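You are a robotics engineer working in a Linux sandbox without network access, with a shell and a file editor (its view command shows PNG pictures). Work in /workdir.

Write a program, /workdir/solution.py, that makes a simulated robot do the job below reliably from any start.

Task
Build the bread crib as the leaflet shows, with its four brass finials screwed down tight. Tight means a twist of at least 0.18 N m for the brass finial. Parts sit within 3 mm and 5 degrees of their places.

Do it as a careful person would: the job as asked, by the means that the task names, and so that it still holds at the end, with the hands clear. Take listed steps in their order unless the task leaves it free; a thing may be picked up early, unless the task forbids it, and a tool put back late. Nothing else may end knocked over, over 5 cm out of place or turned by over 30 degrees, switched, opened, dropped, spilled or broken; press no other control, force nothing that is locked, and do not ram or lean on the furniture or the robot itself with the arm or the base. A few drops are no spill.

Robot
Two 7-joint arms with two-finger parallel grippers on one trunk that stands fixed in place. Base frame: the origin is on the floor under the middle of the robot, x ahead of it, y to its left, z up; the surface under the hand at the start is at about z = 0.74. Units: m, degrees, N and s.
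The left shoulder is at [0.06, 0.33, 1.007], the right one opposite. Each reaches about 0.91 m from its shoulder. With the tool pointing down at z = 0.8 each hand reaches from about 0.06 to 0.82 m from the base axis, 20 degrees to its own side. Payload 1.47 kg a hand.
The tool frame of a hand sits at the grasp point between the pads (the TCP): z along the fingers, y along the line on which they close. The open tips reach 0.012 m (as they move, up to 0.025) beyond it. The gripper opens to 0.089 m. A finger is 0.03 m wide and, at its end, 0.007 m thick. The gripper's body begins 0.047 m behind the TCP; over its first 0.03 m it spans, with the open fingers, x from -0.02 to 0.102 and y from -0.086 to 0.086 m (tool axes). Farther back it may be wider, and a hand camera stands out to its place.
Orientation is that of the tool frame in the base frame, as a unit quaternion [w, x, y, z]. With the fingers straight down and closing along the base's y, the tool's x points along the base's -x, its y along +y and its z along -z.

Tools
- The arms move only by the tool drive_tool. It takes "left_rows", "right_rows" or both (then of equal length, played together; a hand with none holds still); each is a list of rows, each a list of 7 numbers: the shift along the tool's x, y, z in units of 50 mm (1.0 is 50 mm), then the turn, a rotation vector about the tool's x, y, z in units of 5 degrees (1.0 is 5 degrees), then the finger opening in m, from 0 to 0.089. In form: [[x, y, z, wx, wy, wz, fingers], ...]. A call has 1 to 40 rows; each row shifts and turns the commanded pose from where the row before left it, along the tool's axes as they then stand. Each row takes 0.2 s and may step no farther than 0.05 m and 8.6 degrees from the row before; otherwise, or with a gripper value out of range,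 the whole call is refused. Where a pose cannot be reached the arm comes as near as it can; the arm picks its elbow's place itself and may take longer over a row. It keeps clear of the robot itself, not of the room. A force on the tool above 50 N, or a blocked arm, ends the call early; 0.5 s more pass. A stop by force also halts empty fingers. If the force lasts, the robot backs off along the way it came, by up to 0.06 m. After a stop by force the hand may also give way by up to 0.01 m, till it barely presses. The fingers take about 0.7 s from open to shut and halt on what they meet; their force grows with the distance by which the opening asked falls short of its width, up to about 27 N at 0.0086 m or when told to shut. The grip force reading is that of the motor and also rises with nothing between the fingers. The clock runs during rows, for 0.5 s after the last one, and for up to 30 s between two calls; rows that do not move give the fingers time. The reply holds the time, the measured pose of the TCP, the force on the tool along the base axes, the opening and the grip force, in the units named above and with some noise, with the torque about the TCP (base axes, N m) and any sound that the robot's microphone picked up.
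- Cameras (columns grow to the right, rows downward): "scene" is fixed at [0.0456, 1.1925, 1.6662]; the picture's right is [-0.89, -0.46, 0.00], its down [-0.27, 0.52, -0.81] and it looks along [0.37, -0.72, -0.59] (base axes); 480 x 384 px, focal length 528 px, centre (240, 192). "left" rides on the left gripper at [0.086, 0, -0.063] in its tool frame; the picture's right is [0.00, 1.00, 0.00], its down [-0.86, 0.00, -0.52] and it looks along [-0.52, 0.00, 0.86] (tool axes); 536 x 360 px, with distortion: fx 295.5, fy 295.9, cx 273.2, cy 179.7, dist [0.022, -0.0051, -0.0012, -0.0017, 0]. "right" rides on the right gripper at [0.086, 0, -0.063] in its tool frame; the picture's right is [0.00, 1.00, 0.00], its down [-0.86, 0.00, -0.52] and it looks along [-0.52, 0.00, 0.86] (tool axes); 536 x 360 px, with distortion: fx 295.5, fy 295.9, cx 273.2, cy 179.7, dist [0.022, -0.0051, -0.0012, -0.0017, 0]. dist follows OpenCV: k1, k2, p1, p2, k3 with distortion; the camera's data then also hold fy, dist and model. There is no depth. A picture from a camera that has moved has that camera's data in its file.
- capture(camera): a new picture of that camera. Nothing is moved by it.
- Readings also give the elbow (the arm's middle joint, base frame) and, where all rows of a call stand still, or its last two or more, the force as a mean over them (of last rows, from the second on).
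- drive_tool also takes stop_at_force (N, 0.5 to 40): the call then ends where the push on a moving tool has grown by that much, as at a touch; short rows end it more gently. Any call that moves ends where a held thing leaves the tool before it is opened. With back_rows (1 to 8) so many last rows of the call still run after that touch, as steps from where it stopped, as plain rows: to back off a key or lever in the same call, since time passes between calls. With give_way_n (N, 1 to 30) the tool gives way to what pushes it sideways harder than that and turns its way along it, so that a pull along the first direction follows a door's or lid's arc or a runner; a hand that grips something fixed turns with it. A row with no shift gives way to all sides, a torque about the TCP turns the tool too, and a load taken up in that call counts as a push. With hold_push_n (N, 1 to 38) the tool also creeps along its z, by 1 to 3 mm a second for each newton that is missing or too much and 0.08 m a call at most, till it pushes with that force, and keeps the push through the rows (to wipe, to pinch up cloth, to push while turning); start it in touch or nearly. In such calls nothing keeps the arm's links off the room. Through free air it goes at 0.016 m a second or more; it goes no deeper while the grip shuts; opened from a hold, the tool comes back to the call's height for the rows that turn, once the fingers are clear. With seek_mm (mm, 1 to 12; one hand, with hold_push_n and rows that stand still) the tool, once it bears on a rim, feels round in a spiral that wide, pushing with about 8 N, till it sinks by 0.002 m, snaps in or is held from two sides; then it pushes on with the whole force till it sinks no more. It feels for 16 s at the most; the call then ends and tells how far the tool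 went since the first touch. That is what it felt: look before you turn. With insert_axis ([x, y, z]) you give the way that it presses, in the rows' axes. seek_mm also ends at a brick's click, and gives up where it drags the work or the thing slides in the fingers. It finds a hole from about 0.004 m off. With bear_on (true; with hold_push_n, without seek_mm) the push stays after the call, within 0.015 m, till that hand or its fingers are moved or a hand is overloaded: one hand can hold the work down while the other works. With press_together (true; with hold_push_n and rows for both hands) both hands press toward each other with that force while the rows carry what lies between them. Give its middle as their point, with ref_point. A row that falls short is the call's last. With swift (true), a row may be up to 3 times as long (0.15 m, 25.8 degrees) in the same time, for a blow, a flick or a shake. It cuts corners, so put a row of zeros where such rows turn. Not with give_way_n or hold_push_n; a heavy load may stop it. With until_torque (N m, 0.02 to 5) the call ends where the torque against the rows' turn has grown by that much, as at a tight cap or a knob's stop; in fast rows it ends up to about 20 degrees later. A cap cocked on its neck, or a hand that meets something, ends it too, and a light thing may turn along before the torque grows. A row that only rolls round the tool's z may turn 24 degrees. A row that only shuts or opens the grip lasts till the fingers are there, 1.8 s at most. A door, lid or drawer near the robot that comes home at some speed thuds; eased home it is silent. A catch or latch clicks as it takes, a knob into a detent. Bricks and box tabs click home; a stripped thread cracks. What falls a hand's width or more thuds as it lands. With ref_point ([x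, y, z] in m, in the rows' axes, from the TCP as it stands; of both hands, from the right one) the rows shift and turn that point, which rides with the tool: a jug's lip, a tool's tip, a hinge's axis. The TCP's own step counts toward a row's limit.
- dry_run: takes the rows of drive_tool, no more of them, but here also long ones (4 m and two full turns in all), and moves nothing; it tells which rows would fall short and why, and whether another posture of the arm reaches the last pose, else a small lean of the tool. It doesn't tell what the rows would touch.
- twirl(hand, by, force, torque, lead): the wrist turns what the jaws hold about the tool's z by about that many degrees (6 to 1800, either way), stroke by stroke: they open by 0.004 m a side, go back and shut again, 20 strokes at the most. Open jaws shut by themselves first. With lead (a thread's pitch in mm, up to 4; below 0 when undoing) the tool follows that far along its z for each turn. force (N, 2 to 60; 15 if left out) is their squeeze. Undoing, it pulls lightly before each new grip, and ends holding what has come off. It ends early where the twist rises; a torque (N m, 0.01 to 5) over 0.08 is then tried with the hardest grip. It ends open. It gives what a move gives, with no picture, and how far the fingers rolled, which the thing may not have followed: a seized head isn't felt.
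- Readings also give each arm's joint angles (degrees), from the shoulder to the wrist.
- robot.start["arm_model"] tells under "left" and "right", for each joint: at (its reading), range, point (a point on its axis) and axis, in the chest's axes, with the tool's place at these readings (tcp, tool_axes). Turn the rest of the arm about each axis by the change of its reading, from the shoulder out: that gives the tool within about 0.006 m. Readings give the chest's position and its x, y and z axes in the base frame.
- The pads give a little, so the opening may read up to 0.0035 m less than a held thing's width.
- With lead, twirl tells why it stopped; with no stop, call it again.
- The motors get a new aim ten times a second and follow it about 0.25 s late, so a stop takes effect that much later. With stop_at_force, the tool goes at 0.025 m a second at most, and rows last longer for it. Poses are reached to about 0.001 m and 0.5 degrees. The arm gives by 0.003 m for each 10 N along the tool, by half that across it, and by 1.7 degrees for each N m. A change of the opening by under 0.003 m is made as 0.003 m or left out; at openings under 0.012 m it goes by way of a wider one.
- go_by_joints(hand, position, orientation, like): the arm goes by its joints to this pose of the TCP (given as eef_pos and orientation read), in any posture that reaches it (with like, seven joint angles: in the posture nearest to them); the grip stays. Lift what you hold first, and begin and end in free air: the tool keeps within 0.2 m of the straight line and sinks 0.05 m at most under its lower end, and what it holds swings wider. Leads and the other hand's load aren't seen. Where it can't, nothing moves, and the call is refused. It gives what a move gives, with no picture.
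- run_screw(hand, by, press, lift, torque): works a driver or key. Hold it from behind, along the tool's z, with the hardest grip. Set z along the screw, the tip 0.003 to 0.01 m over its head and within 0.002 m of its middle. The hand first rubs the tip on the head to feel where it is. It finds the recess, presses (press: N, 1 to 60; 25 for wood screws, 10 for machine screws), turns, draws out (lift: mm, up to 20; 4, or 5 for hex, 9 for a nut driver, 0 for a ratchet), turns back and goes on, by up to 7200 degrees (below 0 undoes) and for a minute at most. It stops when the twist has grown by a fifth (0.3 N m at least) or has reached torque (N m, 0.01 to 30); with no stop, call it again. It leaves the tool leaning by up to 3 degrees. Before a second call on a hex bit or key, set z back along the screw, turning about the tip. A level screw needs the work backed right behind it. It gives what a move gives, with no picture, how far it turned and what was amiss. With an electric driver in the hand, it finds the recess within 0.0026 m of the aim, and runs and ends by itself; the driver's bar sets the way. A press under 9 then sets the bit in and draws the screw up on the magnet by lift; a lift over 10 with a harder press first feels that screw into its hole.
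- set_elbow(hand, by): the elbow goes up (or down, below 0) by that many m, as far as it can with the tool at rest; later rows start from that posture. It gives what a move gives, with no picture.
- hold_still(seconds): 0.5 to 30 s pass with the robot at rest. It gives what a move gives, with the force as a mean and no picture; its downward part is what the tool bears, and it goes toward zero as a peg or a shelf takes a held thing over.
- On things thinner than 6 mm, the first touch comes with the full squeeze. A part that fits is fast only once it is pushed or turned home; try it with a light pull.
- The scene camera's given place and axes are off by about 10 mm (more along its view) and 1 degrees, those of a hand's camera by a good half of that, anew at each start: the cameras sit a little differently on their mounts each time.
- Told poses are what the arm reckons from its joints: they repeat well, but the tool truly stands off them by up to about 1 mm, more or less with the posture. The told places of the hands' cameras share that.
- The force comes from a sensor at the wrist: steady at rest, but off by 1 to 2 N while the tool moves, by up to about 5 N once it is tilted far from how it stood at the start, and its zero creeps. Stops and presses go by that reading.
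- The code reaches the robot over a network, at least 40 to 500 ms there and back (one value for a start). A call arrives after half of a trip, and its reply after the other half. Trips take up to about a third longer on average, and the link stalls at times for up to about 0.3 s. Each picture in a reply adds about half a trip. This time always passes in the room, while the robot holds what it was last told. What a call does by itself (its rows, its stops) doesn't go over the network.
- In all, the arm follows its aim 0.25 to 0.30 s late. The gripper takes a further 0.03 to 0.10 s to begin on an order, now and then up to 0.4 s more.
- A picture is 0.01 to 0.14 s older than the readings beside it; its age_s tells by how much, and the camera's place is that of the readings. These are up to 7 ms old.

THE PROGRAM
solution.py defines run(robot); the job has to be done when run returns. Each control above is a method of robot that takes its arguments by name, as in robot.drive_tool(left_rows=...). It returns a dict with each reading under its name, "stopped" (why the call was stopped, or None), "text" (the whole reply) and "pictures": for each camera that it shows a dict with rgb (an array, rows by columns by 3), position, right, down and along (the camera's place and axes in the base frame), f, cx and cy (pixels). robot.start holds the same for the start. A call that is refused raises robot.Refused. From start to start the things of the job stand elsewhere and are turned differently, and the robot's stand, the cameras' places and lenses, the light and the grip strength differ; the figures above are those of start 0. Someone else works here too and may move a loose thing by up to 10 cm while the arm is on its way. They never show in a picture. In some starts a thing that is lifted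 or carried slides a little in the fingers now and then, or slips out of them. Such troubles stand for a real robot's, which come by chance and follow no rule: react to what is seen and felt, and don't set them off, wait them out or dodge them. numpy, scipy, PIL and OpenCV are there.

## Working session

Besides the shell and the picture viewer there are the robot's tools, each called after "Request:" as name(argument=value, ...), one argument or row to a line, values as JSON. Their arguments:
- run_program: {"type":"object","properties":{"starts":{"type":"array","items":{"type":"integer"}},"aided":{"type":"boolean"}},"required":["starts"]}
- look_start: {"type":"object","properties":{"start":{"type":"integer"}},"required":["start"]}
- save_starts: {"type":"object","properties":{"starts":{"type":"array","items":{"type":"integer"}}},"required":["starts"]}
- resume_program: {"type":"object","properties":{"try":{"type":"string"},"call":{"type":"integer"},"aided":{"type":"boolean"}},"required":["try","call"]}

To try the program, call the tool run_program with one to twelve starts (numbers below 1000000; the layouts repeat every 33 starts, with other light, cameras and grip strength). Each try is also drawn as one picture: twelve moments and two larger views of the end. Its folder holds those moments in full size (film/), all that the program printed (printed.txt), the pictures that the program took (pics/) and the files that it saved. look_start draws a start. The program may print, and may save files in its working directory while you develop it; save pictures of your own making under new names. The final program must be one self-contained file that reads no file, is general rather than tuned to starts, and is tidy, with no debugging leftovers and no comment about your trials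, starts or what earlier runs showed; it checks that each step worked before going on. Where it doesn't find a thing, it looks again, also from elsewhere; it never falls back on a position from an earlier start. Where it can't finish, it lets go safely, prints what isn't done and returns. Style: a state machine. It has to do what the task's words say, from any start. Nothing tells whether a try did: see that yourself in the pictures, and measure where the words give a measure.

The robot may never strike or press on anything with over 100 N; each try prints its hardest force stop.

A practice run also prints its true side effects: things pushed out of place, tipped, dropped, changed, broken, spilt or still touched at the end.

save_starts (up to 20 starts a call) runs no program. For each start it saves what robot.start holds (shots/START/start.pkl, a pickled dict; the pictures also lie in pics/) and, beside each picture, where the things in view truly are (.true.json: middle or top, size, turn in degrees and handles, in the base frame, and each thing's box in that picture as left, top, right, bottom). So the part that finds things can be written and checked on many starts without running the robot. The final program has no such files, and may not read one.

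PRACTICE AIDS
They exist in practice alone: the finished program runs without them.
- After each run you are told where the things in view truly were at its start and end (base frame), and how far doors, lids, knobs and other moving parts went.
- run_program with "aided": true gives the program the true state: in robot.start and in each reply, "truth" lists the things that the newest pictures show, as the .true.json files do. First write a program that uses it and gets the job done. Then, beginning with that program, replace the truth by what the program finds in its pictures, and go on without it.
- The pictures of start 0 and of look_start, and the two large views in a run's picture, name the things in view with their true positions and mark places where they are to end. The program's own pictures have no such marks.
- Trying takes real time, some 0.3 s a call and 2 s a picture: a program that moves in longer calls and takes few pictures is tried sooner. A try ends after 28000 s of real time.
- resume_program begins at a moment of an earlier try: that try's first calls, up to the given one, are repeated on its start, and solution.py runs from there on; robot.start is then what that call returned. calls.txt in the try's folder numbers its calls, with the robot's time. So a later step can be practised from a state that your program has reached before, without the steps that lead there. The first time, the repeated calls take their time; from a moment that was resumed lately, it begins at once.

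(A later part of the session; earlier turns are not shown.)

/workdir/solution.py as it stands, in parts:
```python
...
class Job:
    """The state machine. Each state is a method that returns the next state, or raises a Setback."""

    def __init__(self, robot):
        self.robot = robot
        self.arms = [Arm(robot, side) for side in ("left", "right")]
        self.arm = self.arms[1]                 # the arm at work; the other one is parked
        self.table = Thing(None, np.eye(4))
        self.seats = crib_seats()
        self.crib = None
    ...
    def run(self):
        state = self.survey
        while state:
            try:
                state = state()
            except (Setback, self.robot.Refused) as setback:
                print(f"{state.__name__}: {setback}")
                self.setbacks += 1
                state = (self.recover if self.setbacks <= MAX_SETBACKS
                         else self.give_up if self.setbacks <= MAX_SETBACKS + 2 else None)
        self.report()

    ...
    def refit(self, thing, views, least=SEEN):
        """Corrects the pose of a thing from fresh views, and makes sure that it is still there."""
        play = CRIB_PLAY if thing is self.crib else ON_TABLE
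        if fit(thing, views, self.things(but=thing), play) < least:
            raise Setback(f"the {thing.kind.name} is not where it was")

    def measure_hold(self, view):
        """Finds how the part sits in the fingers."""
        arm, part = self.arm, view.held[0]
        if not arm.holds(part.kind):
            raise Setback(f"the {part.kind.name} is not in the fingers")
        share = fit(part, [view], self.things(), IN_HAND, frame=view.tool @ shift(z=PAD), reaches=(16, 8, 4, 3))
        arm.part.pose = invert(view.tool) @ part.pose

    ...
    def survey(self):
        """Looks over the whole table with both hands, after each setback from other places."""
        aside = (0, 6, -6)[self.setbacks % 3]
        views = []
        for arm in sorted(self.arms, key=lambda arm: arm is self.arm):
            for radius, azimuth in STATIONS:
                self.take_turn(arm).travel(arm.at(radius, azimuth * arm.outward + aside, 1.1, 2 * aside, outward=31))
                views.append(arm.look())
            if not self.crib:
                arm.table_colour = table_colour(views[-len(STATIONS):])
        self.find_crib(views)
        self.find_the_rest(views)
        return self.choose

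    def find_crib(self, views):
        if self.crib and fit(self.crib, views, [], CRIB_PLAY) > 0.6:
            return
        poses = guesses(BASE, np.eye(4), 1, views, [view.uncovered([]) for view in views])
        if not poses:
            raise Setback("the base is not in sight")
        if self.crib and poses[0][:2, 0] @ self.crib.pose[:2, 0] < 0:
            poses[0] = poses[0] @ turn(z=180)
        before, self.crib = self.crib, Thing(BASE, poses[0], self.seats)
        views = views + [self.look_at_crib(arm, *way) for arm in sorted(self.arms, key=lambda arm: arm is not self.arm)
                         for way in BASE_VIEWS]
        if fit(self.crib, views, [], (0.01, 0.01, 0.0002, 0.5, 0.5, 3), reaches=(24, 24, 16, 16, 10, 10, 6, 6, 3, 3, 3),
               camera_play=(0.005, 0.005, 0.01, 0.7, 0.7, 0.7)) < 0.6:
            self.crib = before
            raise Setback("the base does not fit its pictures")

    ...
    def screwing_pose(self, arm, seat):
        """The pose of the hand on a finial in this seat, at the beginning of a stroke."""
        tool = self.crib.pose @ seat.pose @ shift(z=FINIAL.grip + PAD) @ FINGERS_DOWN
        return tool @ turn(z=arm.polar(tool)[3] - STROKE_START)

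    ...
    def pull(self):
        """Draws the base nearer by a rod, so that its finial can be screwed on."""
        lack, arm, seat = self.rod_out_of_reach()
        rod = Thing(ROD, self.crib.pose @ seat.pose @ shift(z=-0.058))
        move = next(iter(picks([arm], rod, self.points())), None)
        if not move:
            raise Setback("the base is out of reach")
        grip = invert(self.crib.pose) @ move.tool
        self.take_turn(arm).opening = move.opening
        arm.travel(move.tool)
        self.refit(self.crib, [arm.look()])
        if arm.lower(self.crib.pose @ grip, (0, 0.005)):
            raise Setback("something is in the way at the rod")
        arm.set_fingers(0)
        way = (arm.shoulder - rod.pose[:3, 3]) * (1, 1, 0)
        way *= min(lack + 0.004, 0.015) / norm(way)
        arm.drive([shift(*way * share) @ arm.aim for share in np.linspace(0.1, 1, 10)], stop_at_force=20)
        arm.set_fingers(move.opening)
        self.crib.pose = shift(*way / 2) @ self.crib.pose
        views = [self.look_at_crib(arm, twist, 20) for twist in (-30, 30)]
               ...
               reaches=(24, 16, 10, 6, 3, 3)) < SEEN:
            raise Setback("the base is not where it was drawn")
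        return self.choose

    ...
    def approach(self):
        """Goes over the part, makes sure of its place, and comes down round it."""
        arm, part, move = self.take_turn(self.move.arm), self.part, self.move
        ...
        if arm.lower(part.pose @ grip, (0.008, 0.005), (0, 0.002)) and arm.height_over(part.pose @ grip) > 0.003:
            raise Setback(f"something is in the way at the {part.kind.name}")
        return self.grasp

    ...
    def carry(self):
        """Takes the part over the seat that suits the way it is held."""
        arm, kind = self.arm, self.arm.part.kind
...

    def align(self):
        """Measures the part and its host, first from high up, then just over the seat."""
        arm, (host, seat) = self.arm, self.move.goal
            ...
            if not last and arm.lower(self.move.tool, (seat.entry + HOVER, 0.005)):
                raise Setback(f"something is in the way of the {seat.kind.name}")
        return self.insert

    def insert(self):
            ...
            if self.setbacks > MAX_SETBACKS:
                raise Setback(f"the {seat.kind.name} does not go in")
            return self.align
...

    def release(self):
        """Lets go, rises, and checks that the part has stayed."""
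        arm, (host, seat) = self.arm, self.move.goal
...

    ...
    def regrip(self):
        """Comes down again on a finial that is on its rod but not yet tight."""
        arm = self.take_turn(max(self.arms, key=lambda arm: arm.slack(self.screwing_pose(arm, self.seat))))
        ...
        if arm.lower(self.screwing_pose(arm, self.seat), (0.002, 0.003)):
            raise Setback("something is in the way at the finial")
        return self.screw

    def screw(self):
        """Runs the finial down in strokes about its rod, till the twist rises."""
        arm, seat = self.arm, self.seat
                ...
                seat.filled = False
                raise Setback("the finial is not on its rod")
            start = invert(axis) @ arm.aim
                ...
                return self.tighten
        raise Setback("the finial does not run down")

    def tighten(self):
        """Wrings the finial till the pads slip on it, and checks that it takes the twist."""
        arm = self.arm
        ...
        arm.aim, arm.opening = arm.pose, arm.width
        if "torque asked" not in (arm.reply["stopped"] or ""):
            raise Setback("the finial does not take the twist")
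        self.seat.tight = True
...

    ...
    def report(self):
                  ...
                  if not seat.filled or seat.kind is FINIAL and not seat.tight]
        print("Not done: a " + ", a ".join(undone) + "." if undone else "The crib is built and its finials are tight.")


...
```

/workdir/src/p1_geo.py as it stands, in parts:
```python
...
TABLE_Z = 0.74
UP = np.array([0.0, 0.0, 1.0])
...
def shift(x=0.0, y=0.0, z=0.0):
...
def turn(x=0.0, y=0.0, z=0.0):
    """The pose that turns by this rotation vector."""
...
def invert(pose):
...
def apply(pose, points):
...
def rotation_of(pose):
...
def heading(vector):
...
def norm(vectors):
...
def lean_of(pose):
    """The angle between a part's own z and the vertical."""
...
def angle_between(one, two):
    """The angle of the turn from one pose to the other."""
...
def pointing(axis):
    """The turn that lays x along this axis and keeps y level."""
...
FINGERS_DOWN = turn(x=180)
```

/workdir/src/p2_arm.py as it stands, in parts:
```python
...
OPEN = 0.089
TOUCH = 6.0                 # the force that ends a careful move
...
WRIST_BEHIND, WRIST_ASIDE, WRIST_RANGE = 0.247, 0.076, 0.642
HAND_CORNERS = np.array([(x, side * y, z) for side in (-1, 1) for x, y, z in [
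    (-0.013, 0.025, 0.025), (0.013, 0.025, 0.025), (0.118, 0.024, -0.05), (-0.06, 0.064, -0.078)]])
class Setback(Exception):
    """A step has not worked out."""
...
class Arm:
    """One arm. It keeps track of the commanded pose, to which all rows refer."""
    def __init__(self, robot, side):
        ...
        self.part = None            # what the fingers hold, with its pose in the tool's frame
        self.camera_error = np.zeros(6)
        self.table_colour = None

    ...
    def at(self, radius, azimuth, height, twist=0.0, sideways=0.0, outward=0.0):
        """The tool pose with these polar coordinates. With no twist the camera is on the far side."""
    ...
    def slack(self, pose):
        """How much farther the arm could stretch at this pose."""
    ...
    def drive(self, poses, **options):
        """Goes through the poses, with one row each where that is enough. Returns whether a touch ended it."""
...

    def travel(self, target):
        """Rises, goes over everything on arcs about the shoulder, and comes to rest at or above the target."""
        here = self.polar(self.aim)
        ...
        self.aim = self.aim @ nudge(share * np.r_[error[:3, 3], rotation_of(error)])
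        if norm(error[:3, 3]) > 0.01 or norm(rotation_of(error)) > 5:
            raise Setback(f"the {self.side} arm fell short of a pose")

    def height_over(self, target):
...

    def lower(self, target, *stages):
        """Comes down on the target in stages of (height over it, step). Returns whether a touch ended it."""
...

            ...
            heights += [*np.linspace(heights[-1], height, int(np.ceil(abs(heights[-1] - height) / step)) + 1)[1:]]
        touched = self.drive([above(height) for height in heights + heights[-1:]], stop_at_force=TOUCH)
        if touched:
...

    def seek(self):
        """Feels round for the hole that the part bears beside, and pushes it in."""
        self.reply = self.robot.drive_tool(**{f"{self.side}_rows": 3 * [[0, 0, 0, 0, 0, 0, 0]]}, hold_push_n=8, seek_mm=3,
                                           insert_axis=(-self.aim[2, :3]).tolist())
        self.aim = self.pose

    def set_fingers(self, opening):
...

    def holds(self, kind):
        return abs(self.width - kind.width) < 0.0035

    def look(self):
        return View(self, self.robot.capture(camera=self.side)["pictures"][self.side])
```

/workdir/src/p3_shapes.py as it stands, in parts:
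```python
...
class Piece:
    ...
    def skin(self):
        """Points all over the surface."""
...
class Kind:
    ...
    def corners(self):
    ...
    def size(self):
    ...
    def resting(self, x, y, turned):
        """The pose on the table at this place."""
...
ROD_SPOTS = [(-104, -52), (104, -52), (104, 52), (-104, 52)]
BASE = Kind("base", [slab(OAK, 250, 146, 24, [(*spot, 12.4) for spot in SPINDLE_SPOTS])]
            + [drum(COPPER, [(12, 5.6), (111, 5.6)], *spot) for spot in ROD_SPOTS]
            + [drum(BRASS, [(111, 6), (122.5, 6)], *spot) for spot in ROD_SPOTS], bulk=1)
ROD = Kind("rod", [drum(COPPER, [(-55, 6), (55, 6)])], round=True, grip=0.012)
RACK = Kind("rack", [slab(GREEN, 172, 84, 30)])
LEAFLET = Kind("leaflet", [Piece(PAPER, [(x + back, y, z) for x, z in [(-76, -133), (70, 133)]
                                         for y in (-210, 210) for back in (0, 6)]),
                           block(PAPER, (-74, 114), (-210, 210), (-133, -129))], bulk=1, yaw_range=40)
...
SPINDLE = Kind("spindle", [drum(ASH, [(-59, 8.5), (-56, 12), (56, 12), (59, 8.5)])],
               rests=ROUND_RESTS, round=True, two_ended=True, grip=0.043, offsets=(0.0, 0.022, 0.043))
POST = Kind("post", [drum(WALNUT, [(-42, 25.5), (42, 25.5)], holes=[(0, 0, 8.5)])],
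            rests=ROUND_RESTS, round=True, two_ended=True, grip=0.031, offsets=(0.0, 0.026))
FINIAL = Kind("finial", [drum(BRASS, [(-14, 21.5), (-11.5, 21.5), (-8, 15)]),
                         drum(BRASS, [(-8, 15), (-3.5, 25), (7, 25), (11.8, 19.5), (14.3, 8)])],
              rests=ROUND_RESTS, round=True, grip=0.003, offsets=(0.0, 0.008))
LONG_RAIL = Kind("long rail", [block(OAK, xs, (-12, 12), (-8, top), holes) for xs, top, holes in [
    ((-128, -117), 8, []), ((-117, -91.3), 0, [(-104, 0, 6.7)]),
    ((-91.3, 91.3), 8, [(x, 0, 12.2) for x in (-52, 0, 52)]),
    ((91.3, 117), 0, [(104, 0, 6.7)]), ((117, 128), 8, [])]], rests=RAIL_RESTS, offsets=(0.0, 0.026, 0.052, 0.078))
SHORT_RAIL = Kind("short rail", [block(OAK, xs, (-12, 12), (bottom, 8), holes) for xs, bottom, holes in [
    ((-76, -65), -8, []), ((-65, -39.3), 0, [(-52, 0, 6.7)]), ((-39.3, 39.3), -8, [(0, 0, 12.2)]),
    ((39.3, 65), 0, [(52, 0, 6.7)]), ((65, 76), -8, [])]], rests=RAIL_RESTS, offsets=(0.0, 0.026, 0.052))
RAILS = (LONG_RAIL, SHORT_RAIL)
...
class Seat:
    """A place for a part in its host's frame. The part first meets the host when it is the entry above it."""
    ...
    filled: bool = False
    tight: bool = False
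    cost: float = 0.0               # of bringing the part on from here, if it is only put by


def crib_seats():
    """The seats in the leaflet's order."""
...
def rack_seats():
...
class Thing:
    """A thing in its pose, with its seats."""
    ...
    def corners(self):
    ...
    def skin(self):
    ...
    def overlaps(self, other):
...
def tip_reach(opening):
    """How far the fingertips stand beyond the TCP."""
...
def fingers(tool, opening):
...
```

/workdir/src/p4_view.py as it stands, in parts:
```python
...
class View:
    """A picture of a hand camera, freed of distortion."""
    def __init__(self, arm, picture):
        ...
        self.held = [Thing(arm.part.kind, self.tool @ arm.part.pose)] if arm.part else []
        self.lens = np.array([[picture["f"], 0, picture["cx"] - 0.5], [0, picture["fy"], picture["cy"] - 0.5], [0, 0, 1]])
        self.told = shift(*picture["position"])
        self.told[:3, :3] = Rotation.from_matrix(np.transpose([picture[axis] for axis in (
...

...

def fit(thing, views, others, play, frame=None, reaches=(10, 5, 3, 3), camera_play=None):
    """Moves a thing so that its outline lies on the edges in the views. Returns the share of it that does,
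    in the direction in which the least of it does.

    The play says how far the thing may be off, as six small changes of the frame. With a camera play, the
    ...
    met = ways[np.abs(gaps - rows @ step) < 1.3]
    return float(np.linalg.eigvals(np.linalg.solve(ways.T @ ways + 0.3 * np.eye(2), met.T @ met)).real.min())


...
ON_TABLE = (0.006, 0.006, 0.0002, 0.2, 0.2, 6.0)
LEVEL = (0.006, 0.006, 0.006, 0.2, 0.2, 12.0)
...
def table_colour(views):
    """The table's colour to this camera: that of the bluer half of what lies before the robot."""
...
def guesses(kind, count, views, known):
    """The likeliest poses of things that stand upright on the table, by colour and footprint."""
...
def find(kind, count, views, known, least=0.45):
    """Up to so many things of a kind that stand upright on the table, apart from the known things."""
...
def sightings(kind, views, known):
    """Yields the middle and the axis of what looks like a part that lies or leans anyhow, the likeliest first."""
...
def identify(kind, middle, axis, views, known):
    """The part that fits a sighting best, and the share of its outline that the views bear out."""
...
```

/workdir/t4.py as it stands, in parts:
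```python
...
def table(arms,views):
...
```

```bash
cd /workdir; python - <<'EOF'
def sub(path, old, new):
    s=open(path).read(); assert s.count(old)==1,(path,old[:60],s.count(old)); open(path,'w').write(s.replace(old,new))
p='src/p4_view.py'
sub(p,'''def fit(thing, views, others, play, frame=None, reaches=(10, 5, 3, 3), camera_play=None):
    """Moves a thing so that its outline lies on the edges in the views. Returns the share of it that does,
    in the direction in which the least of it does.
''','''def fit(thing, views, others, play, frame=None, reaches=(10, 5, 3, 3), camera_play=None, unseen=0.0):
    """Moves a thing so that its outline lies on the edges in the views. Returns the share of it that does,
    in the direction in which the least of it does; a direction in which the views show none counts as unseen.
''')
sub(p,'''    return float(np.linalg.eigvals(np.linalg.solve(ways.T @ ways + 0.3 * np.eye(2), met.T @ met)).real.min())''',
'''    shares = np.linalg.solve(ways.T @ ways + np.eye(2), met.T @ met + unseen * np.eye(2))
    return float(np.linalg.eigvals(shares).real.min())''')
sub(p,'''        self.lens = np.array([[picture["f"], 0, picture["cx"] - 0.5], [0, picture["fy"], picture["cy"] - 0.5], [0, 0, 1]])''',
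'''        self.lens = np.array([[picture["f"], 0, picture["cx"] - 0.5],
                              [0, picture["fy"], picture["cy"] - 0.5], [0, 0, 1]])''')

p='src/p2_arm.py'
sub(p,'''        self.camera_error = np.zeros(6)''','''        self.failures = []          # poses at which something went wrong
        self.camera_error = np.zeros(6)''')
sub(p,'''    def travel(self, target):
        """Rises,''','''    def travel(self, target, exact=True):
        """Rises,''')
sub(p,'''        if norm(error[:3, 3]) > 0.01 or norm(rotation_of(error)) > 5:
            raise''','''        if exact and (norm(error[:3, 3]) > 0.01 or norm(rotation_of(error)) > 5):
            raise''')
sub(p,'def lower(self, target, *stages):','def lower(self, target, *stages, force=TOUCH):')
sub(p,'stop_at_force=TOUCH)','stop_at_force=force)')
sub(p,'''        self.reply = self.robot.drive_tool(**{f"{self.side}_rows": 3 * [[0, 0, 0, 0, 0, 0, 0]]}, hold_push_n=8, seek_mm=3,
                                           insert_axis=(-self.aim[2, :3]).tolist())''','''        self.reply = self.robot.drive_tool(**{f"{self.side}_rows": 3 * [7 * [0]]}, hold_push_n=8, seek_mm=3,
                                           insert_axis=(-self.aim[2, :3]).tolist())''')
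sub(p,'''    def holds(self, kind):
        return abs(self.width - kind.width) < 0.0035
''','''    def holds(self, width):
        return abs(self.width - width) < 0.0035

    def twirl(self, **options):
        """Lets the wrist turn what the fingers hold. Returns why it stopped."""
        self.reply = self.robot.twirl(hand=self.side, force=60, **options)
        self.aim, self.opening = self.pose, self.width
        return self.reply["stopped"] or ""
''')
sub(p,'''        return View(self, self.robot.capture(camera=self.side)["pictures"][self.side])''','''        return View(self, self.robot.capture(camera=self.side)["pictures"][self.side])

    def look_at(self, point, twist, outward):
        """Takes a picture of a point from above, with this twist and lean of the hand."""
        tool = self.at(*self.polar(shift(*point))[:2], max(0.98, point[2] + 0.17), twist, outward=outward)
        eye, ray = apply(tool, CAMERA_PLACE), tool[:3, :3] @ CAMERA_RAY
        polar = self.polar(shift(*point - eye - ray * (point[2] - eye[2]) / ray[2]) @ tool)
        self.travel(self.at(np.clip(polar[0], 0.3, 0.72), *polar[1:]), exact=False)
        return self.look()''')
sub(p,'''HAND_CORNERS = ''','''CAMERA_PLACE, CAMERA_RAY = (0.086, 0, -0.063), (-0.4, 0, 0.916)     # the ray passes above the fingers
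HAND_CORNERS = ''')
EOF
cat > src/p5_plan.py <<'EOF'
# ---------------------------------------------------------------- planning

PAD = 0.013                 # the point between the pads that is put on a part, beyond the TCP
STROKE_START = 145.0        # the twist at which a screwing stroke begins
MAX_TILT = 50.0
PITCHES = (0, 10, -10, 20, -20, 30, -30, 38, 45, -45)
ROLLS = (0, 6, -6, 12, -12, 17, -17, 22, -22)
YAWS = [turn(z=yaw) for yaw in range(0, 360, 10)]


def hand_boxes(opening):
    """Boxes round one half of the hand, as (from x, to x, from y, to y, to z). They run on backward without end."""
    gap, tip = opening / 2, tip_reach(opening)
    return np.array([(-0.013, 0.013, gap, gap + 0.007, tip), (-0.016, 0.016, gap, gap + 0.012, tip - 0.011),
                     (-0.018, 0.018, gap, gap + 0.030, -0.020), (-0.020, 0.020, gap, max(0.064, gap + 0.042), -0.035),
                     (-0.035, 0.035, 0, 0.056, -0.047), (0.0, 0.118, 0, 0.024, -0.050),
                     (-0.060, 0.0, 0, 0.040, -0.078), (-0.065, 0.065, 0, 0.065, -0.135)])


def lowest(tool, opening):
    """The height of the lowest corner of each of the hand's boxes."""
    boxes, (across, along, ahead) = hand_boxes(opening), tool[2, :3]
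    return tool[2, 3] + (across * boxes[:, :2]).min(axis=1) - abs(along) * boxes[:, 3] + ahead * boxes[:, 4]


def clearance(tool, opening, points):
    """The gap between the hand and the nearest of these points, up to 0.02."""
    x, y, z = apply(invert(tool), points).T
    near = (x > -0.085) & (x < 0.14) & (np.abs(y) < 0.11) & (z < 0.045)
    x, y, z = x[near, None], np.abs(y[near, None]), z[near, None]
    x0, x1, y0, y1, z1 = hand_boxes(opening).T
    return np.maximum.reduce([x0 - x, x - x1, y0 - y, y - y1, z - z1]).min(initial=0.02)


def tilt_of(tool):
    return 180 - lean_of(tool)


@dataclass(eq=False)
class Move:
    """A pose of the hand at a part, with the opening that has room there, and how awkward it is."""
    cost: float
    arm: Arm
    tool: np.ndarray
    opening: float
    hold: np.ndarray                # the part's pose in the tool's frame
    goal: tuple = None              # the host and the seat that the part is put in


def rate(arm, tool, width, points, floor=TABLE_Z):
    """The cost of a pose and the best opening for it, or None if it is out of reach or has no room."""
    if tilt_of(tool) > MAX_TILT or not arm.reaches(tool) or not arm.reaches(shift(z=0.03) @ tool):
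        return None
    options = []
    for opening in (width + 0.020, width + 0.009):
        heights = lowest(tool, opening) - floor
        room = min(clearance(tool, opening, points), heights[4:].min() - 0.006) if heights.min() > -0.0001 else 0
        if room > 0.0015:
            options.append((3 * max(0, 1 - room / 0.009) ** 2 + max(0, 1 - room / 0.02), opening))
        if room > 0.006:
            break
    if not options:
        return None
    cost, opening = min(options)
    cost += sum(2 * np.exp(-(norm(tool[:3, 3] - pose[:3, 3]) / 0.02) ** 2 - (angle_between(tool, pose) / 30) ** 2)
                for pose in arm.failures)
    return cost + tilt_of(tool) / 15 + max(0, 1 - arm.slack(tool) / 0.01) / 2 + (arm.polar(tool)[3] / 250) ** 2, opening


def grip_frames(part):
    """Frames for the pads on a part, with y across it and z upward: (cost, frames that hold it alike, rolls)."""
    kind, pose = part.kind, part.pose
    if abs(pose[2, kind.long_axis]) > 0.8:
        frame = pose if kind.round else pose @ turn(y=90)
        frame = frame @ turn(x=180 * (frame[2, 2] < 0)) @ shift(z=kind.grip)
        groups = [YAWS] if kind.round else [[yaw] for yaw in YAWS[::9]]
        return [(0, [frame @ yaw for yaw in group], (0,)) for group in groups]
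    frame = (shift(*pose[:3, 3]) @ pointing(pose[:3, 2]) if kind.round
             else min((pose @ turn(x=roll) for roll in range(0, 360, 90)), key=lean_of))
    return [(abs(offset) * (0 if kind.round else 50), [frame @ shift(offset) @ turn(z=yaw)], ROLLS)
            for offset in np.union1d(kind.offsets, np.negative(kind.offsets)) for yaw in (0, 180)]


def on_part(frame, pitch, width, floor):
    """The tool pose with the pads at this frame, raised along its z where the fingertips would meet the floor."""
    tool = frame @ turn(y=pitch) @ FINGERS_DOWN @ shift(z=-PAD)
    lack = floor + (0.0005 if abs(frame[2, 1]) > 0.05 else 0.0025) - lowest(tool, width + 0.009)[:2].min()
    return shift(*frame[:3, 2] * max(lack, 0) / frame[2, 2]) @ tool


def picks(arms, part, points):
    """The best pose of each arm for each way to hold this part, cheapest first.

    The hand comes straight down, so all that is under one of the points is out of its way too.
    """
    floor = max(TABLE_Z, part.corners()[:, 2].min())
    points = points[norm(points[:, :2] - part.pose[:2, 3]) < 0.35]
    points = np.vstack([points - depth * UP for depth in (0, 0.025, 0.05, 0.075)])
    points = points[points[:, 2] > floor + 0.003]
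    moves = []
    for (cost, frames, rolls), pitch in itertools.product(grip_frames(part), PITCHES):
        width = Thing(part.kind, invert(frames[0]) @ part.pose).width
        hold = invert(on_part(frames[0], pitch, width, floor)) @ part.pose
        options = {arm: [] for arm in arms}
        for frame, roll in itertools.product(frames, rolls if abs(pitch) <= 20 else (0,)):
            frame = frame @ turn(x=roll)
            tool = on_part(frame, pitch, width, floor)
            if part.kind.round and lowest(invert(frame) @ tool, width)[0] > -0.003:
                continue
            for arm in arms:
                if rated := rate(arm, tool, width, points, floor):
                    extra = abs(pitch) / 30 + abs(roll) / 8
                    options[arm].append(Move(cost + extra + rated[0], arm, tool, rated[1], hold))
        moves += [min(found, key=lambda move: move.cost) for found in options.values() if found]
    return sorted(moves, key=lambda move: move.cost)


def alike(kind, pose):
    """The poses in which a part sits as well as in this one."""
    turns = np.array(YAWS if kind.round else YAWS[::18])
    return pose @ (np.vstack([turns, turns @ turn(x=180)]) if kind.two_ended else turns)


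def put(arm, hold, goals, points):
    """The best pose of this arm to put what it holds in one of these (host, seat), or None."""
    options = []
    for host, seat in goals:
        place, in_crib, width = host.pose @ seat.pose, host.kind is BASE, Thing(seat.kind, hold).width
        tools = alike(seat.kind, place) @ invert(hold)
        for tool in tools[tools[:, 2, 2] < -np.cos(np.radians(MAX_TILT))]:
            if not arm.reaches(shift(z=seat.entry + 0.012) @ tool):
                continue
            if in_crib and seat.kind is FINIAL and (tilt_of(tool) > 3 or arm.polar(tool)[3] < STROKE_START - 12):
                continue
            if rated := rate(arm, tool, width, points):
                cost = seat.cost + rated[0] - 0.3 * place[0, 3]
                if in_crib:
                    outward = (place - host.pose)[:2, 3]
                    cost += 0.3 * (1 - tool[:2, 0] @ outward / norm(outward))
                    cost += 40 * abs(hold[0, 3]) * (seat.kind in RAILS)
                options.append(Move(cost, arm, tool, rated[1], hold, (host, seat)))
    return min(options, key=lambda move: move.cost, default=None)


def skin_of(things):
    return np.vstack([thing.skin() for thing in things])


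def plan(arms, parts, goals, things):
    """The cheapest (cost, part, pick) that brings one of the parts to one of the goals in one go."""
    best, puts = (np.inf, None, None), {}
    if not goals:
        return best
    choices = [(pick, part) for part in parts for pick in picks(arms, part, skin_of({*things, part}))]
    for pick, part in sorted(choices, key=lambda choice: choice[0].cost):
        if pick.cost + min(seat.cost for _, seat in goals) > best[0] - 0.3:
            break
        tilt = pick.hold[:3, part.kind.long_axis] if part.kind.round else pick.hold[:3, :3].ravel()
        way = pick.arm, *tilt.round(1), *pick.hold[:3, 3].round(3)
        if way not in puts:
            puts[way] = put(pick.arm, pick.hold, goals, skin_of(thing for thing in things if thing is not part))
        if puts[way] and pick.cost + puts[way].cost < best[0]:
            best = pick.cost + puts[way].cost, part, pick
    return best


def free_places(kind, rest, things):
    """Poses for a part that rests in this way at a few roomy spots of the table, those between the arms first."""
    taken = KDTree(skin_of(things)[:, :2])
    spots = np.array(list(itertools.product(np.arange(0.32, 0.68, 0.02), np.arange(-0.44, 0.45, 0.02))))
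    upright, places = lean_of(rest) < 1, []
    for yaw in (0,) if kind.round and upright else range(0, 180 if upright or kind.two_ended else 360, 45):
        footprint = Thing(kind, turn(z=yaw) @ rest).skin()[::5, :2]
        room = taken.query(spots[:, None] + footprint)[0].min(axis=1)
        merit = np.minimum(room, 0.08) - 0.1 * norm(spots - (0.48, 0))
        merit[room < 0.025] = -np.inf
        for _ in range(5 if kind.round and upright else 3):
            if merit.max() > -np.inf:
                spot = spots[merit.argmax()]
                places.append(kind.resting(*spot, turn(z=yaw) @ rest))
                merit[norm(spots - spot) < 0.15] = -np.inf
    return places
EOF
cat > src/p6_job.py <<'EOF'
# ---------------------------------------------------------------- the job

STATIONS = [(0.42, 20), (0.66, 14), (0.72, -8), (0.74, -30), (0.52, -38), (0.42, -10)]   # radius, azimuth outward
ROUND_VIEWS = [(-140, 0), (-70, 12), (0, 35), (70, 12), (140, 0)]                        # twist, lean outward
GRIPPED = (0.003, 0.0005, 0.0002, 0.3, 1.0, 0.3)    # how far a part may sit off in the fingers: as it is taken,
CARRIED = (0.0003, 0.0005, 0.004, 0.3, 1.0, 0.3)    # after it may have slid down,
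BLOCKED = (0.003, 0.0007, 0.003, 0.5, 3.0, 0.4)     # and after it has missed its seat
CRIB_PLAY = (0.004, 0.004, 0.0001, 0.02, 0.02, 2.0)
SEEN = 0.4                  # the share of its outline that a thing shows where it is
HOVER = 0.010               # how far over its entry a part is held for a last look
ENTERED = {SPINDLE: 0.008, POST: 0.008, LONG_RAIL: 0.012, SHORT_RAIL: 0.012, FINIAL: 0.010}    # height over the seat
PRESS = 14.0                # N on a rail
TWIST = 0.21                # N m that a finial must take
MAX_SETBACKS = 16
MAX_PICKS = 90


class Job:
    """The state machine. Each state is a method that returns the next state, or raises a Setback."""

    def __init__(self, robot):
        self.robot = robot
        self.arms = [Arm(robot, side) for side in ("left", "right")]
        self.arm = self.arms[1]                 # the arm at work; the other one is parked
        self.table = Thing(None, np.eye(4))
        self.seats = crib_seats()
        self.crib = None
        self.fixtures = {}                      # the leaflet and the rack, by kind
        self.loose = []
        self.part = self.move = self.seat = None
        self.goals = []                         # the (host, seat) that the part at work may go to
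        self.surveyed = False                   # whether things are known to be where they were seen
        self.setbacks = self.picks = self.misses = 0

    def run(self):
        state = self.choose
        while state:
            try:
                state = state()
            except (Setback, self.robot.Refused, ValueError) as setback:
                print(f"{state.__name__}: {setback}")
                self.setbacks += 1
                state = self.recover if self.setbacks <= MAX_SETBACKS + 3 else None
        self.report()

    # ------------------------------------------------------------ helpers

    def things(self, but=None):
        return [thing for thing in [self.crib, *self.fixtures.values(), *self.loose] if thing is not but]

    def open_seats(self, kind):
        return [(self.crib, seat) for seat in self.seats if seat.kind is kind and not seat.filled]

    def spare_seats(self, kind, rest):
        """Places to put a part by. A spindle stands safer in the rack than on the table."""
        stands = kind is SPINDLE and lean_of(rest) < 1
        spare = [(self.table, Seat(kind, pose, cost=3.0 * stands)) for pose in free_places(kind, rest, self.things())]
        if stands and (rack := self.fixtures.get(RACK)):
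            taken = KDTree(skin_of(self.things(but=rack))[:, :2])
            spare += [(rack, seat) for seat in rack_seats() if taken.query((rack.pose @ seat.pose)[:2, 3])[0] > 0.012]
        return spare

    def seat_of(self, part):
        """The open seat of the crib that a part is in, if any."""
        for _, seat in self.open_seats(part.kind):
            error = invert(self.crib.pose @ seat.pose) @ part.pose
            lean = min(lean_of(error), 180 - lean_of(error)) if part.kind.two_ended else lean_of(error)
            if norm(error[:2, 3]) < 0.003 and abs(error[2, 3]) < ENTERED[part.kind] and lean < 5:
                return seat
        return None

    def in_crib(self, part):
        return np.all(np.abs(apply(invert(self.crib.pose), part.skin())[:, :2]) < BASE.size[:2] / 2, axis=1).any()

    def park(self):
        self.arm.travel(self.arm.at(0.36, 50 * self.arm.outward, 1.08), exact=False)

    def take_turn(self, arm):
        if arm is not self.arm:
            self.park()
            self.arm = arm
        return arm

    def look_round(self, point, arm=None):
        """Five close views of a point, by the arm on its side unless one is named."""
        arm = self.take_turn(arm or min(self.arms, key=lambda arm: norm(arm.shoulder - point)))
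        return [arm.look_at(point, *way) for way in ROUND_VIEWS]

    def refit(self, thing, views, least=SEEN):
        """Corrects the pose of a thing from fresh views, and makes sure that it is still there."""
        play = CRIB_PLAY if thing is self.crib else ON_TABLE
        if fit(thing, views, self.things(but=thing), play, unseen=1.0) < least:
            raise Setback(f"the {thing.kind.name} is not where it was")

    def measure_hold(self, view, play):
        """Finds how the part sits in the fingers."""
        arm, part = self.arm, view.held[0]
        if not arm.holds(arm.part.width):
            raise Setback(f"the {part.kind.name} is not in the fingers")
        frame = shift(*apply(view.tool, PAD * UP)) @ turn(z=heading(view.tool[:3, 1]) - 90)
        fit(part, [view], self.things(), play, frame=frame, reaches=(16, 8, 4, 3))
        arm.part.pose = invert(view.tool) @ part.pose

    # ------------------------------------------------------------ finding things

    def survey(self):
        """Looks over the whole table with both hands, after each setback from other places."""
        aside = (0, 6, -6)[self.setbacks % 3]
        views = []
        for arm in sorted(self.arms, key=lambda arm: arm is not self.arm):
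            for radius, azimuth in STATIONS:
                self.take_turn(arm).travel(arm.at(radius, azimuth * arm.outward + aside, 1.1, 2 * aside, outward=31),
                                           exact=False)
                views.append(arm.look())
            if not self.crib:
                arm.table_colour = table_colour(views[-len(STATIONS):])
        self.find_crib(views)
        self.find_the_rest(views)
        for kind in (LONG_RAIL, SHORT_RAIL, POST, FINIAL, SPINDLE):
            while self.missing(kind) > 0 and self.search(kind, views):
                pass
        self.surveyed = True
        return self.choose

    def missing(self, kind):
        return len(self.open_seats(kind)) - sum(part.kind is kind for part in self.loose)

    def find_crib(self, views):
        if self.crib and fit(self.crib, views, [], CRIB_PLAY) > 0.6:
            return
        poses = guesses(BASE, 1, views, [])
        if not poses:
            raise Setback("the base is not in sight")
        crib = Thing(BASE, poses[0], self.seats)
        if self.crib and crib.pose[:2, 0] @ self.crib.pose[:2, 0] < 0:
            crib.pose = crib.pose @ turn(z=180)
        for arm in sorted(self.arms, key=lambda arm: arm is not self.arm):
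            views = views + self.look_round(apply(crib.pose, 0.04 * UP), arm)
        if fit(crib, views, [], (0.01, 0.01, 0.0002, 0.5, 0.5, 3), reaches=(24, 24, 16, 16, 10, 10, 6, 6, 3, 3, 3),
               camera_play=(0.005, 0.005, 0.01, 0.7, 0.7, 0.7)) < 0.6:
            raise Setback("the base does not fit its pictures")
        self.crib = crib

    def find_the_rest(self, views):
        """Finds the leaflet and the rack, and those parts that are in the rack or where they were seen before."""
        expected, self.loose = self.loose, []
        for kind in (LEAFLET, RACK):
            for thing in find(kind, 1, views, self.things(but=self.fixtures.get(kind)), least=0.2):
                self.fixtures[kind] = thing
        if not self.picks:
            expected = [Thing(SPINDLE, rack.pose @ seat.pose)
                        for rack in self.fixtures.values() if rack.kind is RACK for seat in rack_seats()]
        self.loose = expected
        self.loose = [part for part in expected
                      if fit(part, views, self.things(but=part), ON_TABLE, reaches=(4, 3)) > SEEN]
        if not self.picks:
            for kind in (LONG_RAIL, SHORT_RAIL, POST, FINIAL):
                self.loose += find(kind, self.missing(kind), views, self.things())

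    def search(self, kind, views):
        """Looks closely at what may be a missing part, and then at the crib. Returns whether it has found one."""
        points = [middle for middle, _ in itertools.islice(sightings(kind, views, self.things()), 3)]
        for point in points + [apply(self.crib.pose, 0.03 * UP)]:
            close = self.look_round(point)
            for middle, axis in itertools.islice(sightings(kind, close, self.things()), 2):
                part, share = identify(kind, middle, axis, close, self.things())
                if share > SEEN and not any(part.overlaps(other) for other in self.loose if other.kind is kind):
                    if seat := self.seat_of(part):
                        seat.filled = True
                    else:
                        self.loose.append(part)
                    return True
        return False

    # ------------------------------------------------------------ choosing

    def choose(self):
        """Settles on the next step, in the leaflet's order. What has fallen into the crib comes out first."""
        self.part = self.move = None
        if self.setbacks > MAX_SETBACKS or self.picks > MAX_PICKS:
            return self.finish
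        if not self.surveyed:
            return self.survey
        self.seat = next((seat for seat in self.seats if not seat.done), None)
        if not self.seat:
            return self.inspect
        strays = [part for part in self.loose if self.in_crib(part)]
        if not strays and self.seat.filled:
            return self.regrip if self.seat.kind is FINIAL else self.press
        if not strays and self.rod_out_of_reach():
            return self.pull
        parts = strays[-1:] or [part for part in self.loose if part.kind is self.seat.kind]
        if not parts:
            self.setbacks += 3
            raise Setback(f"no {self.seat.kind.name} is in sight")
        self.plan_for(parts, direct=parts[0].kind is self.seat.kind and len(strays) < 2)
        if self.move:
            return self.approach
        if strays and (seat := self.blocker(strays[-1])):
            seat.filled = seat.fast = False
            self.loose.append(Thing(seat.kind, self.crib.pose @ seat.pose))
            return self.choose
        self.part = parts[0]
        self.setbacks += 1
        raise Setback(f"there is no way to bring a {self.part.kind.name} to its place")

    def plan_for(self, parts, direct):
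        """Plans the next move of one of these parts: to the crib, or to where it is handed over or turned further."""
        kind, things = parts[0].kind, self.things(but=parts[0] if len(parts) == 1 else None)
        onward = self.open_seats(kind)
        self.goals = onward * direct
        cost, self.part, self.move = plan(self.arms, parts, self.goals, things)
        if not self.move and not any(picks(self.arms, part, skin_of(self.things())) for part in parts):
            return
        for number, rest in enumerate(kind.rests):
            if cost < (np.inf if number else 5.5):
                return
            spare = self.spare_seats(kind, rest)
            for host, seat in spare:
                seat.cost += 1.5 + plan(self.arms, [Thing(kind, host.pose @ seat.pose)], onward, things)[0]
            spare = [(host, seat) for host, seat in spare if seat.cost < np.inf]
            onward, self.goals = onward + spare, self.goals + spare
            cost, self.part, self.move = plan(self.arms, parts, self.goals, things)

    def blocker(self, stray):
        """The seat whose part has to come out again before the hand can get at a part that lies in the crib."""
        filled = [seat for seat in self.seats if seat.filled]
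        skins = {seat: Thing(seat.kind, self.crib.pose @ seat.pose).skin() for seat in filled}
        moves = picks(self.arms, stray, skin_of([Thing(BASE, self.crib.pose), *self.things(but=self.crib)]))
        if moves and filled and not filled[-1].kind.two_ended:
            return filled[-1]
        ways = [(move.cost, [seat for seat in filled if clearance(move.tool, move.opening, skins[seat]) < 0.003])
                for move in moves]
        return min(((cost + 3 * len(seats), seats[-1]) for cost, seats in ways if seats),
                   key=lambda way: way[0], default=(0, None))[1]

    def screwing_pose(self, arm, seat):
        """The pose of the hand on a finial in this seat, at the beginning of a stroke."""
        tool = self.crib.pose @ seat.pose @ shift(z=FINIAL.grip + PAD) @ FINGERS_DOWN
        return tool @ turn(z=arm.polar(tool)[3] - STROKE_START)

    def screwing_arm(self, seat):
        return max(self.arms, key=lambda arm: arm.slack(self.screwing_pose(arm, seat)))

    def lack_of_reach(self, seat):
        arm = self.screwing_arm(seat)
        return 0.003 - arm.slack(shift(z=0.03) @ self.screwing_pose(arm, seat))

    def rod_out_of_reach(self):
        """The finial's seat on the bare rod that lies farthest beyond the reach of an upright hand, if any."""
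        seat = max((seat for seat in self.seats if seat.kind is FINIAL), key=self.lack_of_reach)
        return seat if self.lack_of_reach(seat) > 0 and len(self.open_seats(POST)) == len(ROD_SPOTS) else None

    def pull(self):
        """Draws the base nearer by a rod, so that its finial can be screwed on."""
        seat = self.rod_out_of_reach()
        arm, rod = self.screwing_arm(seat), Thing(ROD, self.crib.pose @ seat.pose @ shift(z=-0.058))
        self.move = next(iter(picks([arm], rod, skin_of(self.things()))), None)
        if not self.move:
            raise Setback("the base is out of reach")
        grip = invert(self.crib.pose) @ self.move.tool
        self.take_turn(arm).opening = self.move.opening
        arm.travel(self.move.tool)
        self.refit(self.crib, [arm.look()])
        if arm.lower(self.crib.pose @ grip, (0, 0.005)):
            raise Setback("something is in the way at the rod")
        arm.set_fingers(0)
        way = (arm.shoulder - rod.pose[:3, 3]) * (1, 1, 0)
        way *= min(self.lack_of_reach(seat) + 0.004, 0.015) / norm(way)
        arm.drive([shift(*way * share) @ arm.aim for share in np.linspace(0.1, 1, 10)], stop_at_force=20)
        arm.set_fingers(self.move.opening)
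        self.picks += 1
        self.crib.pose = shift(*way / 2) @ self.crib.pose
        views = [arm.look_at(apply(self.crib.pose, 0.04 * UP), twist, 20) for twist in (-30, 30)]
        if fit(self.crib, views, self.things(but=self.crib), (0.01, 0.01, 0.0002, 0.3, 0.3, 6),
               reaches=(24, 16, 10, 6, 3, 3)) < SEEN:
            raise Setback("the base is not where it was drawn")
        return self.choose

    # ------------------------------------------------------------ bringing a part

    def approach(self):
        """Goes over the part, makes sure of its place, and comes down round it."""
        arm, part, move = self.take_turn(self.move.arm), self.part, self.move
        self.picks += 1
        grip = invert(part.pose) @ move.tool
        arm.opening = move.opening
        arm.travel(move.tool)
        self.refit(part, [arm.look()], least=0.15)
        if arm.lower(part.pose @ grip, (0.008, 0.005), (0, 0.002)) and arm.height_over(part.pose @ grip) > 0.003:
            raise Setback(f"something is in the way at the {part.kind.name}")
        return self.grasp

    def grasp(self):
        """Shuts the fingers, and checks by their width and by a look that they have the part."""
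        arm, part = self.arm, self.part
        arm.set_fingers(0)
        held, found = Thing(part.kind, self.move.hold.copy()), invert(arm.pose) @ part.pose
        if not arm.holds(held.width):
            raise Setback(f"the fingers did not close on the {part.kind.name}")
        held.pose[[0, 2], 3] = found[[0, 2], 3]
        self.loose.remove(part)
        arm.part, self.misses = held, 0
        swung = not part.kind.round and angle_between(found, held.pose) > 3
        self.measure_hold(arm.look(), CARRIED if swung else GRIPPED)
        return self.unscrew if part.kind is FINIAL and self.seat_of(part) else self.carry

    def carry(self):
        """Takes the part over the seat that suits the way it is held."""
        arm = self.arm
        self.move = put(arm, arm.part.pose, self.goals, skin_of(self.things()))
        if not self.move:
            raise Setback(f"there is no place for the {arm.part.kind.name} as it is held")
        arm.travel(self.move.tool)
        return self.align

    def align(self):
        """Measures the part and its host, first from high up, then just over the seat."""
        arm, (host, seat) = self.arm, self.move.goal
        place = invert(host.pose) @ self.move.tool @ self.move.hold
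        views = []
        for last in (False, True):
            views.append(arm.look())
            self.measure_hold(views[-1], BLOCKED if self.misses else CARRIED)
            if host is not self.table:
                self.refit(host, views)
            self.move.hold = arm.part.pose
            self.move.tool = host.pose @ place @ invert(self.move.hold)
            if not last and arm.lower(self.move.tool, (seat.entry + HOVER, 0.005)) and host is not self.table:
                raise Setback(f"something is in the way of the {seat.kind.name}")
        return self.insert

    def insert(self):
        """Lowers the part till it bears, and checks that this is in its seat."""
        arm, tool, (host, seat) = self.arm, self.move.tool, self.move.goal
        stages = [(seat.entry - 0.006, 0.0015), (0.008, 0.005)] if seat.entry > 0.03 else []
        arm.lower(tool, *stages, (-0.006, 0.0015))
        if host is self.table:
            return self.release
        if arm.height_over(tool) > ENTERED[seat.kind]:
            arm.seek()
            aside = shift(*(arm.aim - tool)[:2, 3])
            host.pose, tool = aside @ host.pose, aside @ tool
            self.move.tool = tool
            arm.lower(tool, (-0.006, 0.0015))
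        height = arm.height_over(tool)
        if height > ENTERED[seat.kind]:
            arm.drive(2 * [shift(z=seat.entry + HOVER - height) @ arm.aim])
            self.misses += 1
            if self.misses > 2:
                raise Setback(f"the {seat.kind.name} does not go in")
            return self.align
        self.seat = seat
        return self.screw if seat.kind is FINIAL else self.release

    def release(self):
        """Lets go, rises, and checks that the part has stayed."""
        arm, (host, seat) = self.arm, self.move.goal
        arm.part = None
        arm.set_fingers(self.move.opening)
        arm.travel(arm.aim)
        if not self.surveyed:
            return self.choose
        view = arm.look()
        self.part = Thing(seat.kind, host.pose @ seat.pose)
        self.loose.append(self.part)
        if host is self.crib:
            self.refit(host, [view])
            self.part.pose = host.pose @ seat.pose
        if seat.kind not in RAILS or host is not self.crib:
            self.refit(self.part, [view], least=0.2)
        if host is self.crib:
            self.loose.remove(self.part)
            seat.filled = True
        return self.choose

    def press(self):
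        """Presses a rail home with shut fingers, and checks how high it then lies."""
        seat = self.seat
        place, (length, _, height) = self.crib.pose @ seat.pose, seat.kind.size
        arm = self.take_turn(max(self.arms, key=lambda arm: arm.slack(place @ FINGERS_DOWN) + 0.03 * (arm is self.arm)))
        arm.set_fingers(0)
        for offset in (0, 0.25, -0.25, 0):
            tool = self.pressing_pose(arm, apply(place, (offset * length, 0, height / 2)))
            arm.travel(tool)
            arm.lower(tool, (0.014, 0.005), (-0.008, 0.002), force=PRESS)
            if arm.height_over(tool) < -0.003:
                break
            if not offset and arm.height_over(tool) < 0.002:
                seat.fast = True
                return self.choose
        seat.filled = False
        raise Setback(f"the {seat.kind.name} does not lie in its seat")

    @staticmethod
    def pressing_pose(arm, point):
        """The most upright pose in which the shut fingertips touch this point."""
        for outward in range(0, 45, 5):
            tool = arm.at(*arm.polar(shift(*point))[:3], outward=outward) @ shift(z=-tip_reach(0))
            tool = shift(*tool[:2, 0] * 0.013 * np.sign(outward), point[2] - lowest(tool, 0)[0]) @ tool
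            if arm.reaches(shift(z=0.03) @ tool):
                break
        return tool

    # ------------------------------------------------------------ screwing

    def regrip(self):
        """Comes down again on a finial that is on its rod but not yet tight."""
        arm = self.take_turn(self.screwing_arm(self.seat))
        arm.opening = FINIAL.width + 0.012
        arm.travel(self.screwing_pose(arm, self.seat))
        self.refit(self.crib, [arm.look()])
        if arm.lower(self.screwing_pose(arm, self.seat), (0.002, 0.003)):
            raise Setback("something is in the way at the finial")
        return self.screw

    def screw(self):
        """Runs the finial down in strokes about its rod, till the twist rises."""
        arm, seat = self.arm, self.seat
        arm.part, seat.filled = None, True
        axis = self.crib.pose @ seat.pose
        for _ in range(14):
            if arm.opening:
                arm.set_fingers(0)
            if not arm.holds(FINIAL.width):
                seat.filled = False
                raise Setback("the finial is not on its rod")
            start = invert(axis) @ arm.aim
            seated = arm.drive([axis @ turn(z=-angle) @ start for angle in np.linspace(0, 2 * STROKE_START - 4, 13)[1:]],
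                               until_torque=0.08)
            arm.set_fingers(FINIAL.width + 0.009)
            turned = STROKE_START - arm.polar(arm.aim)[3]
            arm.drive([arm.aim @ turn(z=-turned * share) for share in (0.25, 0.5, 0.75, 1)])
            height = max(arm.aim[2, 3] - turned / 360 * 0.001 - self.screwing_pose(arm, seat)[2, 3], 0)
            arm.drive([shift(z=height) @ self.screwing_pose(arm, seat)])
            if seated:
                return self.tighten
        raise Setback("the finial does not run down")

    def tighten(self):
        """Wrings the finial till the pads slip on it, and checks that it takes the twist."""
        arm = self.arm
        arm.set_fingers(0)
        arm.drive([arm.aim @ turn(z=95)])
        if "torque asked" not in arm.twirl(by=120, torque=TWIST):
            raise Setback("the finial does not take the twist")
        self.seat.fast = True
        return self.choose

    def unscrew(self):
        """Turns a finial off its rod again."""
        arm = self.arm
        for _ in range(3):
            arm.twirl(by=-1800, lead=-1)
            if arm.holds(FINIAL.width):
                arm.opening = 0
                return self.carry
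        arm.part = None
        raise Setback("the finial does not come off")

    # ------------------------------------------------------------ setbacks and the end

    def recover(self):
        """Forgets the part at work, puts down what is still held, and has everything looked at afresh."""
        arm, self.surveyed = self.arm, False
        if self.move:
            self.move.arm.failures.append(self.move.tool)
        if self.part in self.loose:
            self.loose.remove(self.part)
        if arm.part and arm.width > 0.005:
            kind, as_held = arm.part.kind, arm.pose @ arm.part.pose
            self.goals = []
            for rank, rest in enumerate([*kind.rests[:2], shift(*-as_held[:3, 3]) @ as_held]):
                self.goals += [(self.table, Seat(kind, pose, cost=10.0 * rank))
                               for pose in free_places(kind, rest, self.things())]
            return self.carry
        arm.part = None
        if not arm.opening:
            arm.set_fingers(min(arm.width + 0.012, OPEN))
        return self.choose

    def inspect(self):
        """Looks at the finished crib from all round."""
        views = self.look_round(apply(self.crib.pose, 0.08 * UP))
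        self.refit(self.crib, views)
        for seat in self.seats:
            seat.filled = False
            part = Thing(seat.kind, self.crib.pose @ seat.pose)
            share = fit(part, views, self.things(), LEVEL, reaches=(5, 3, 3), unseen=1.0)
            seat.filled = share > 0.2 and norm((part.pose - self.crib.pose @ seat.pose)[:3, 3]) < 0.003
        return self.finish

    def finish(self):
        self.park()

    def report(self):
        undone = [seat.kind.name + (" is not fast" if seat.filled else " is not seen in its place")
                  for seat in self.seats if not seat.done]
        print("Not done: a " + ", a ".join(undone) + "." if undone else "The crib is built and its finials are tight.")


def run(robot):
    Job(robot).run()
EOF
python - <<'EOF'
def sub(path, old, new):
    s=open(path).read(); assert s.count(old)==1,(path,old[:60],s.count(old)); open(path,'w').write(s.replace(old,new))
p='/workdir/src/p3_shapes.py'
sub(p,'''    tight: bool = False
    cost: float = 0.0               # of bringing the part on from here, if it is only put by
''','''    fast: bool = False              # a rail is pressed home, a finial is screwed tight
    cost: float = 0.0               # of bringing the part on from here, if it is only put by

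    @property
    def done(self):
        return self.filled and (self.fast or self.kind in (SPINDLE, POST))
''')
EOF
```

```text
(no output)
```

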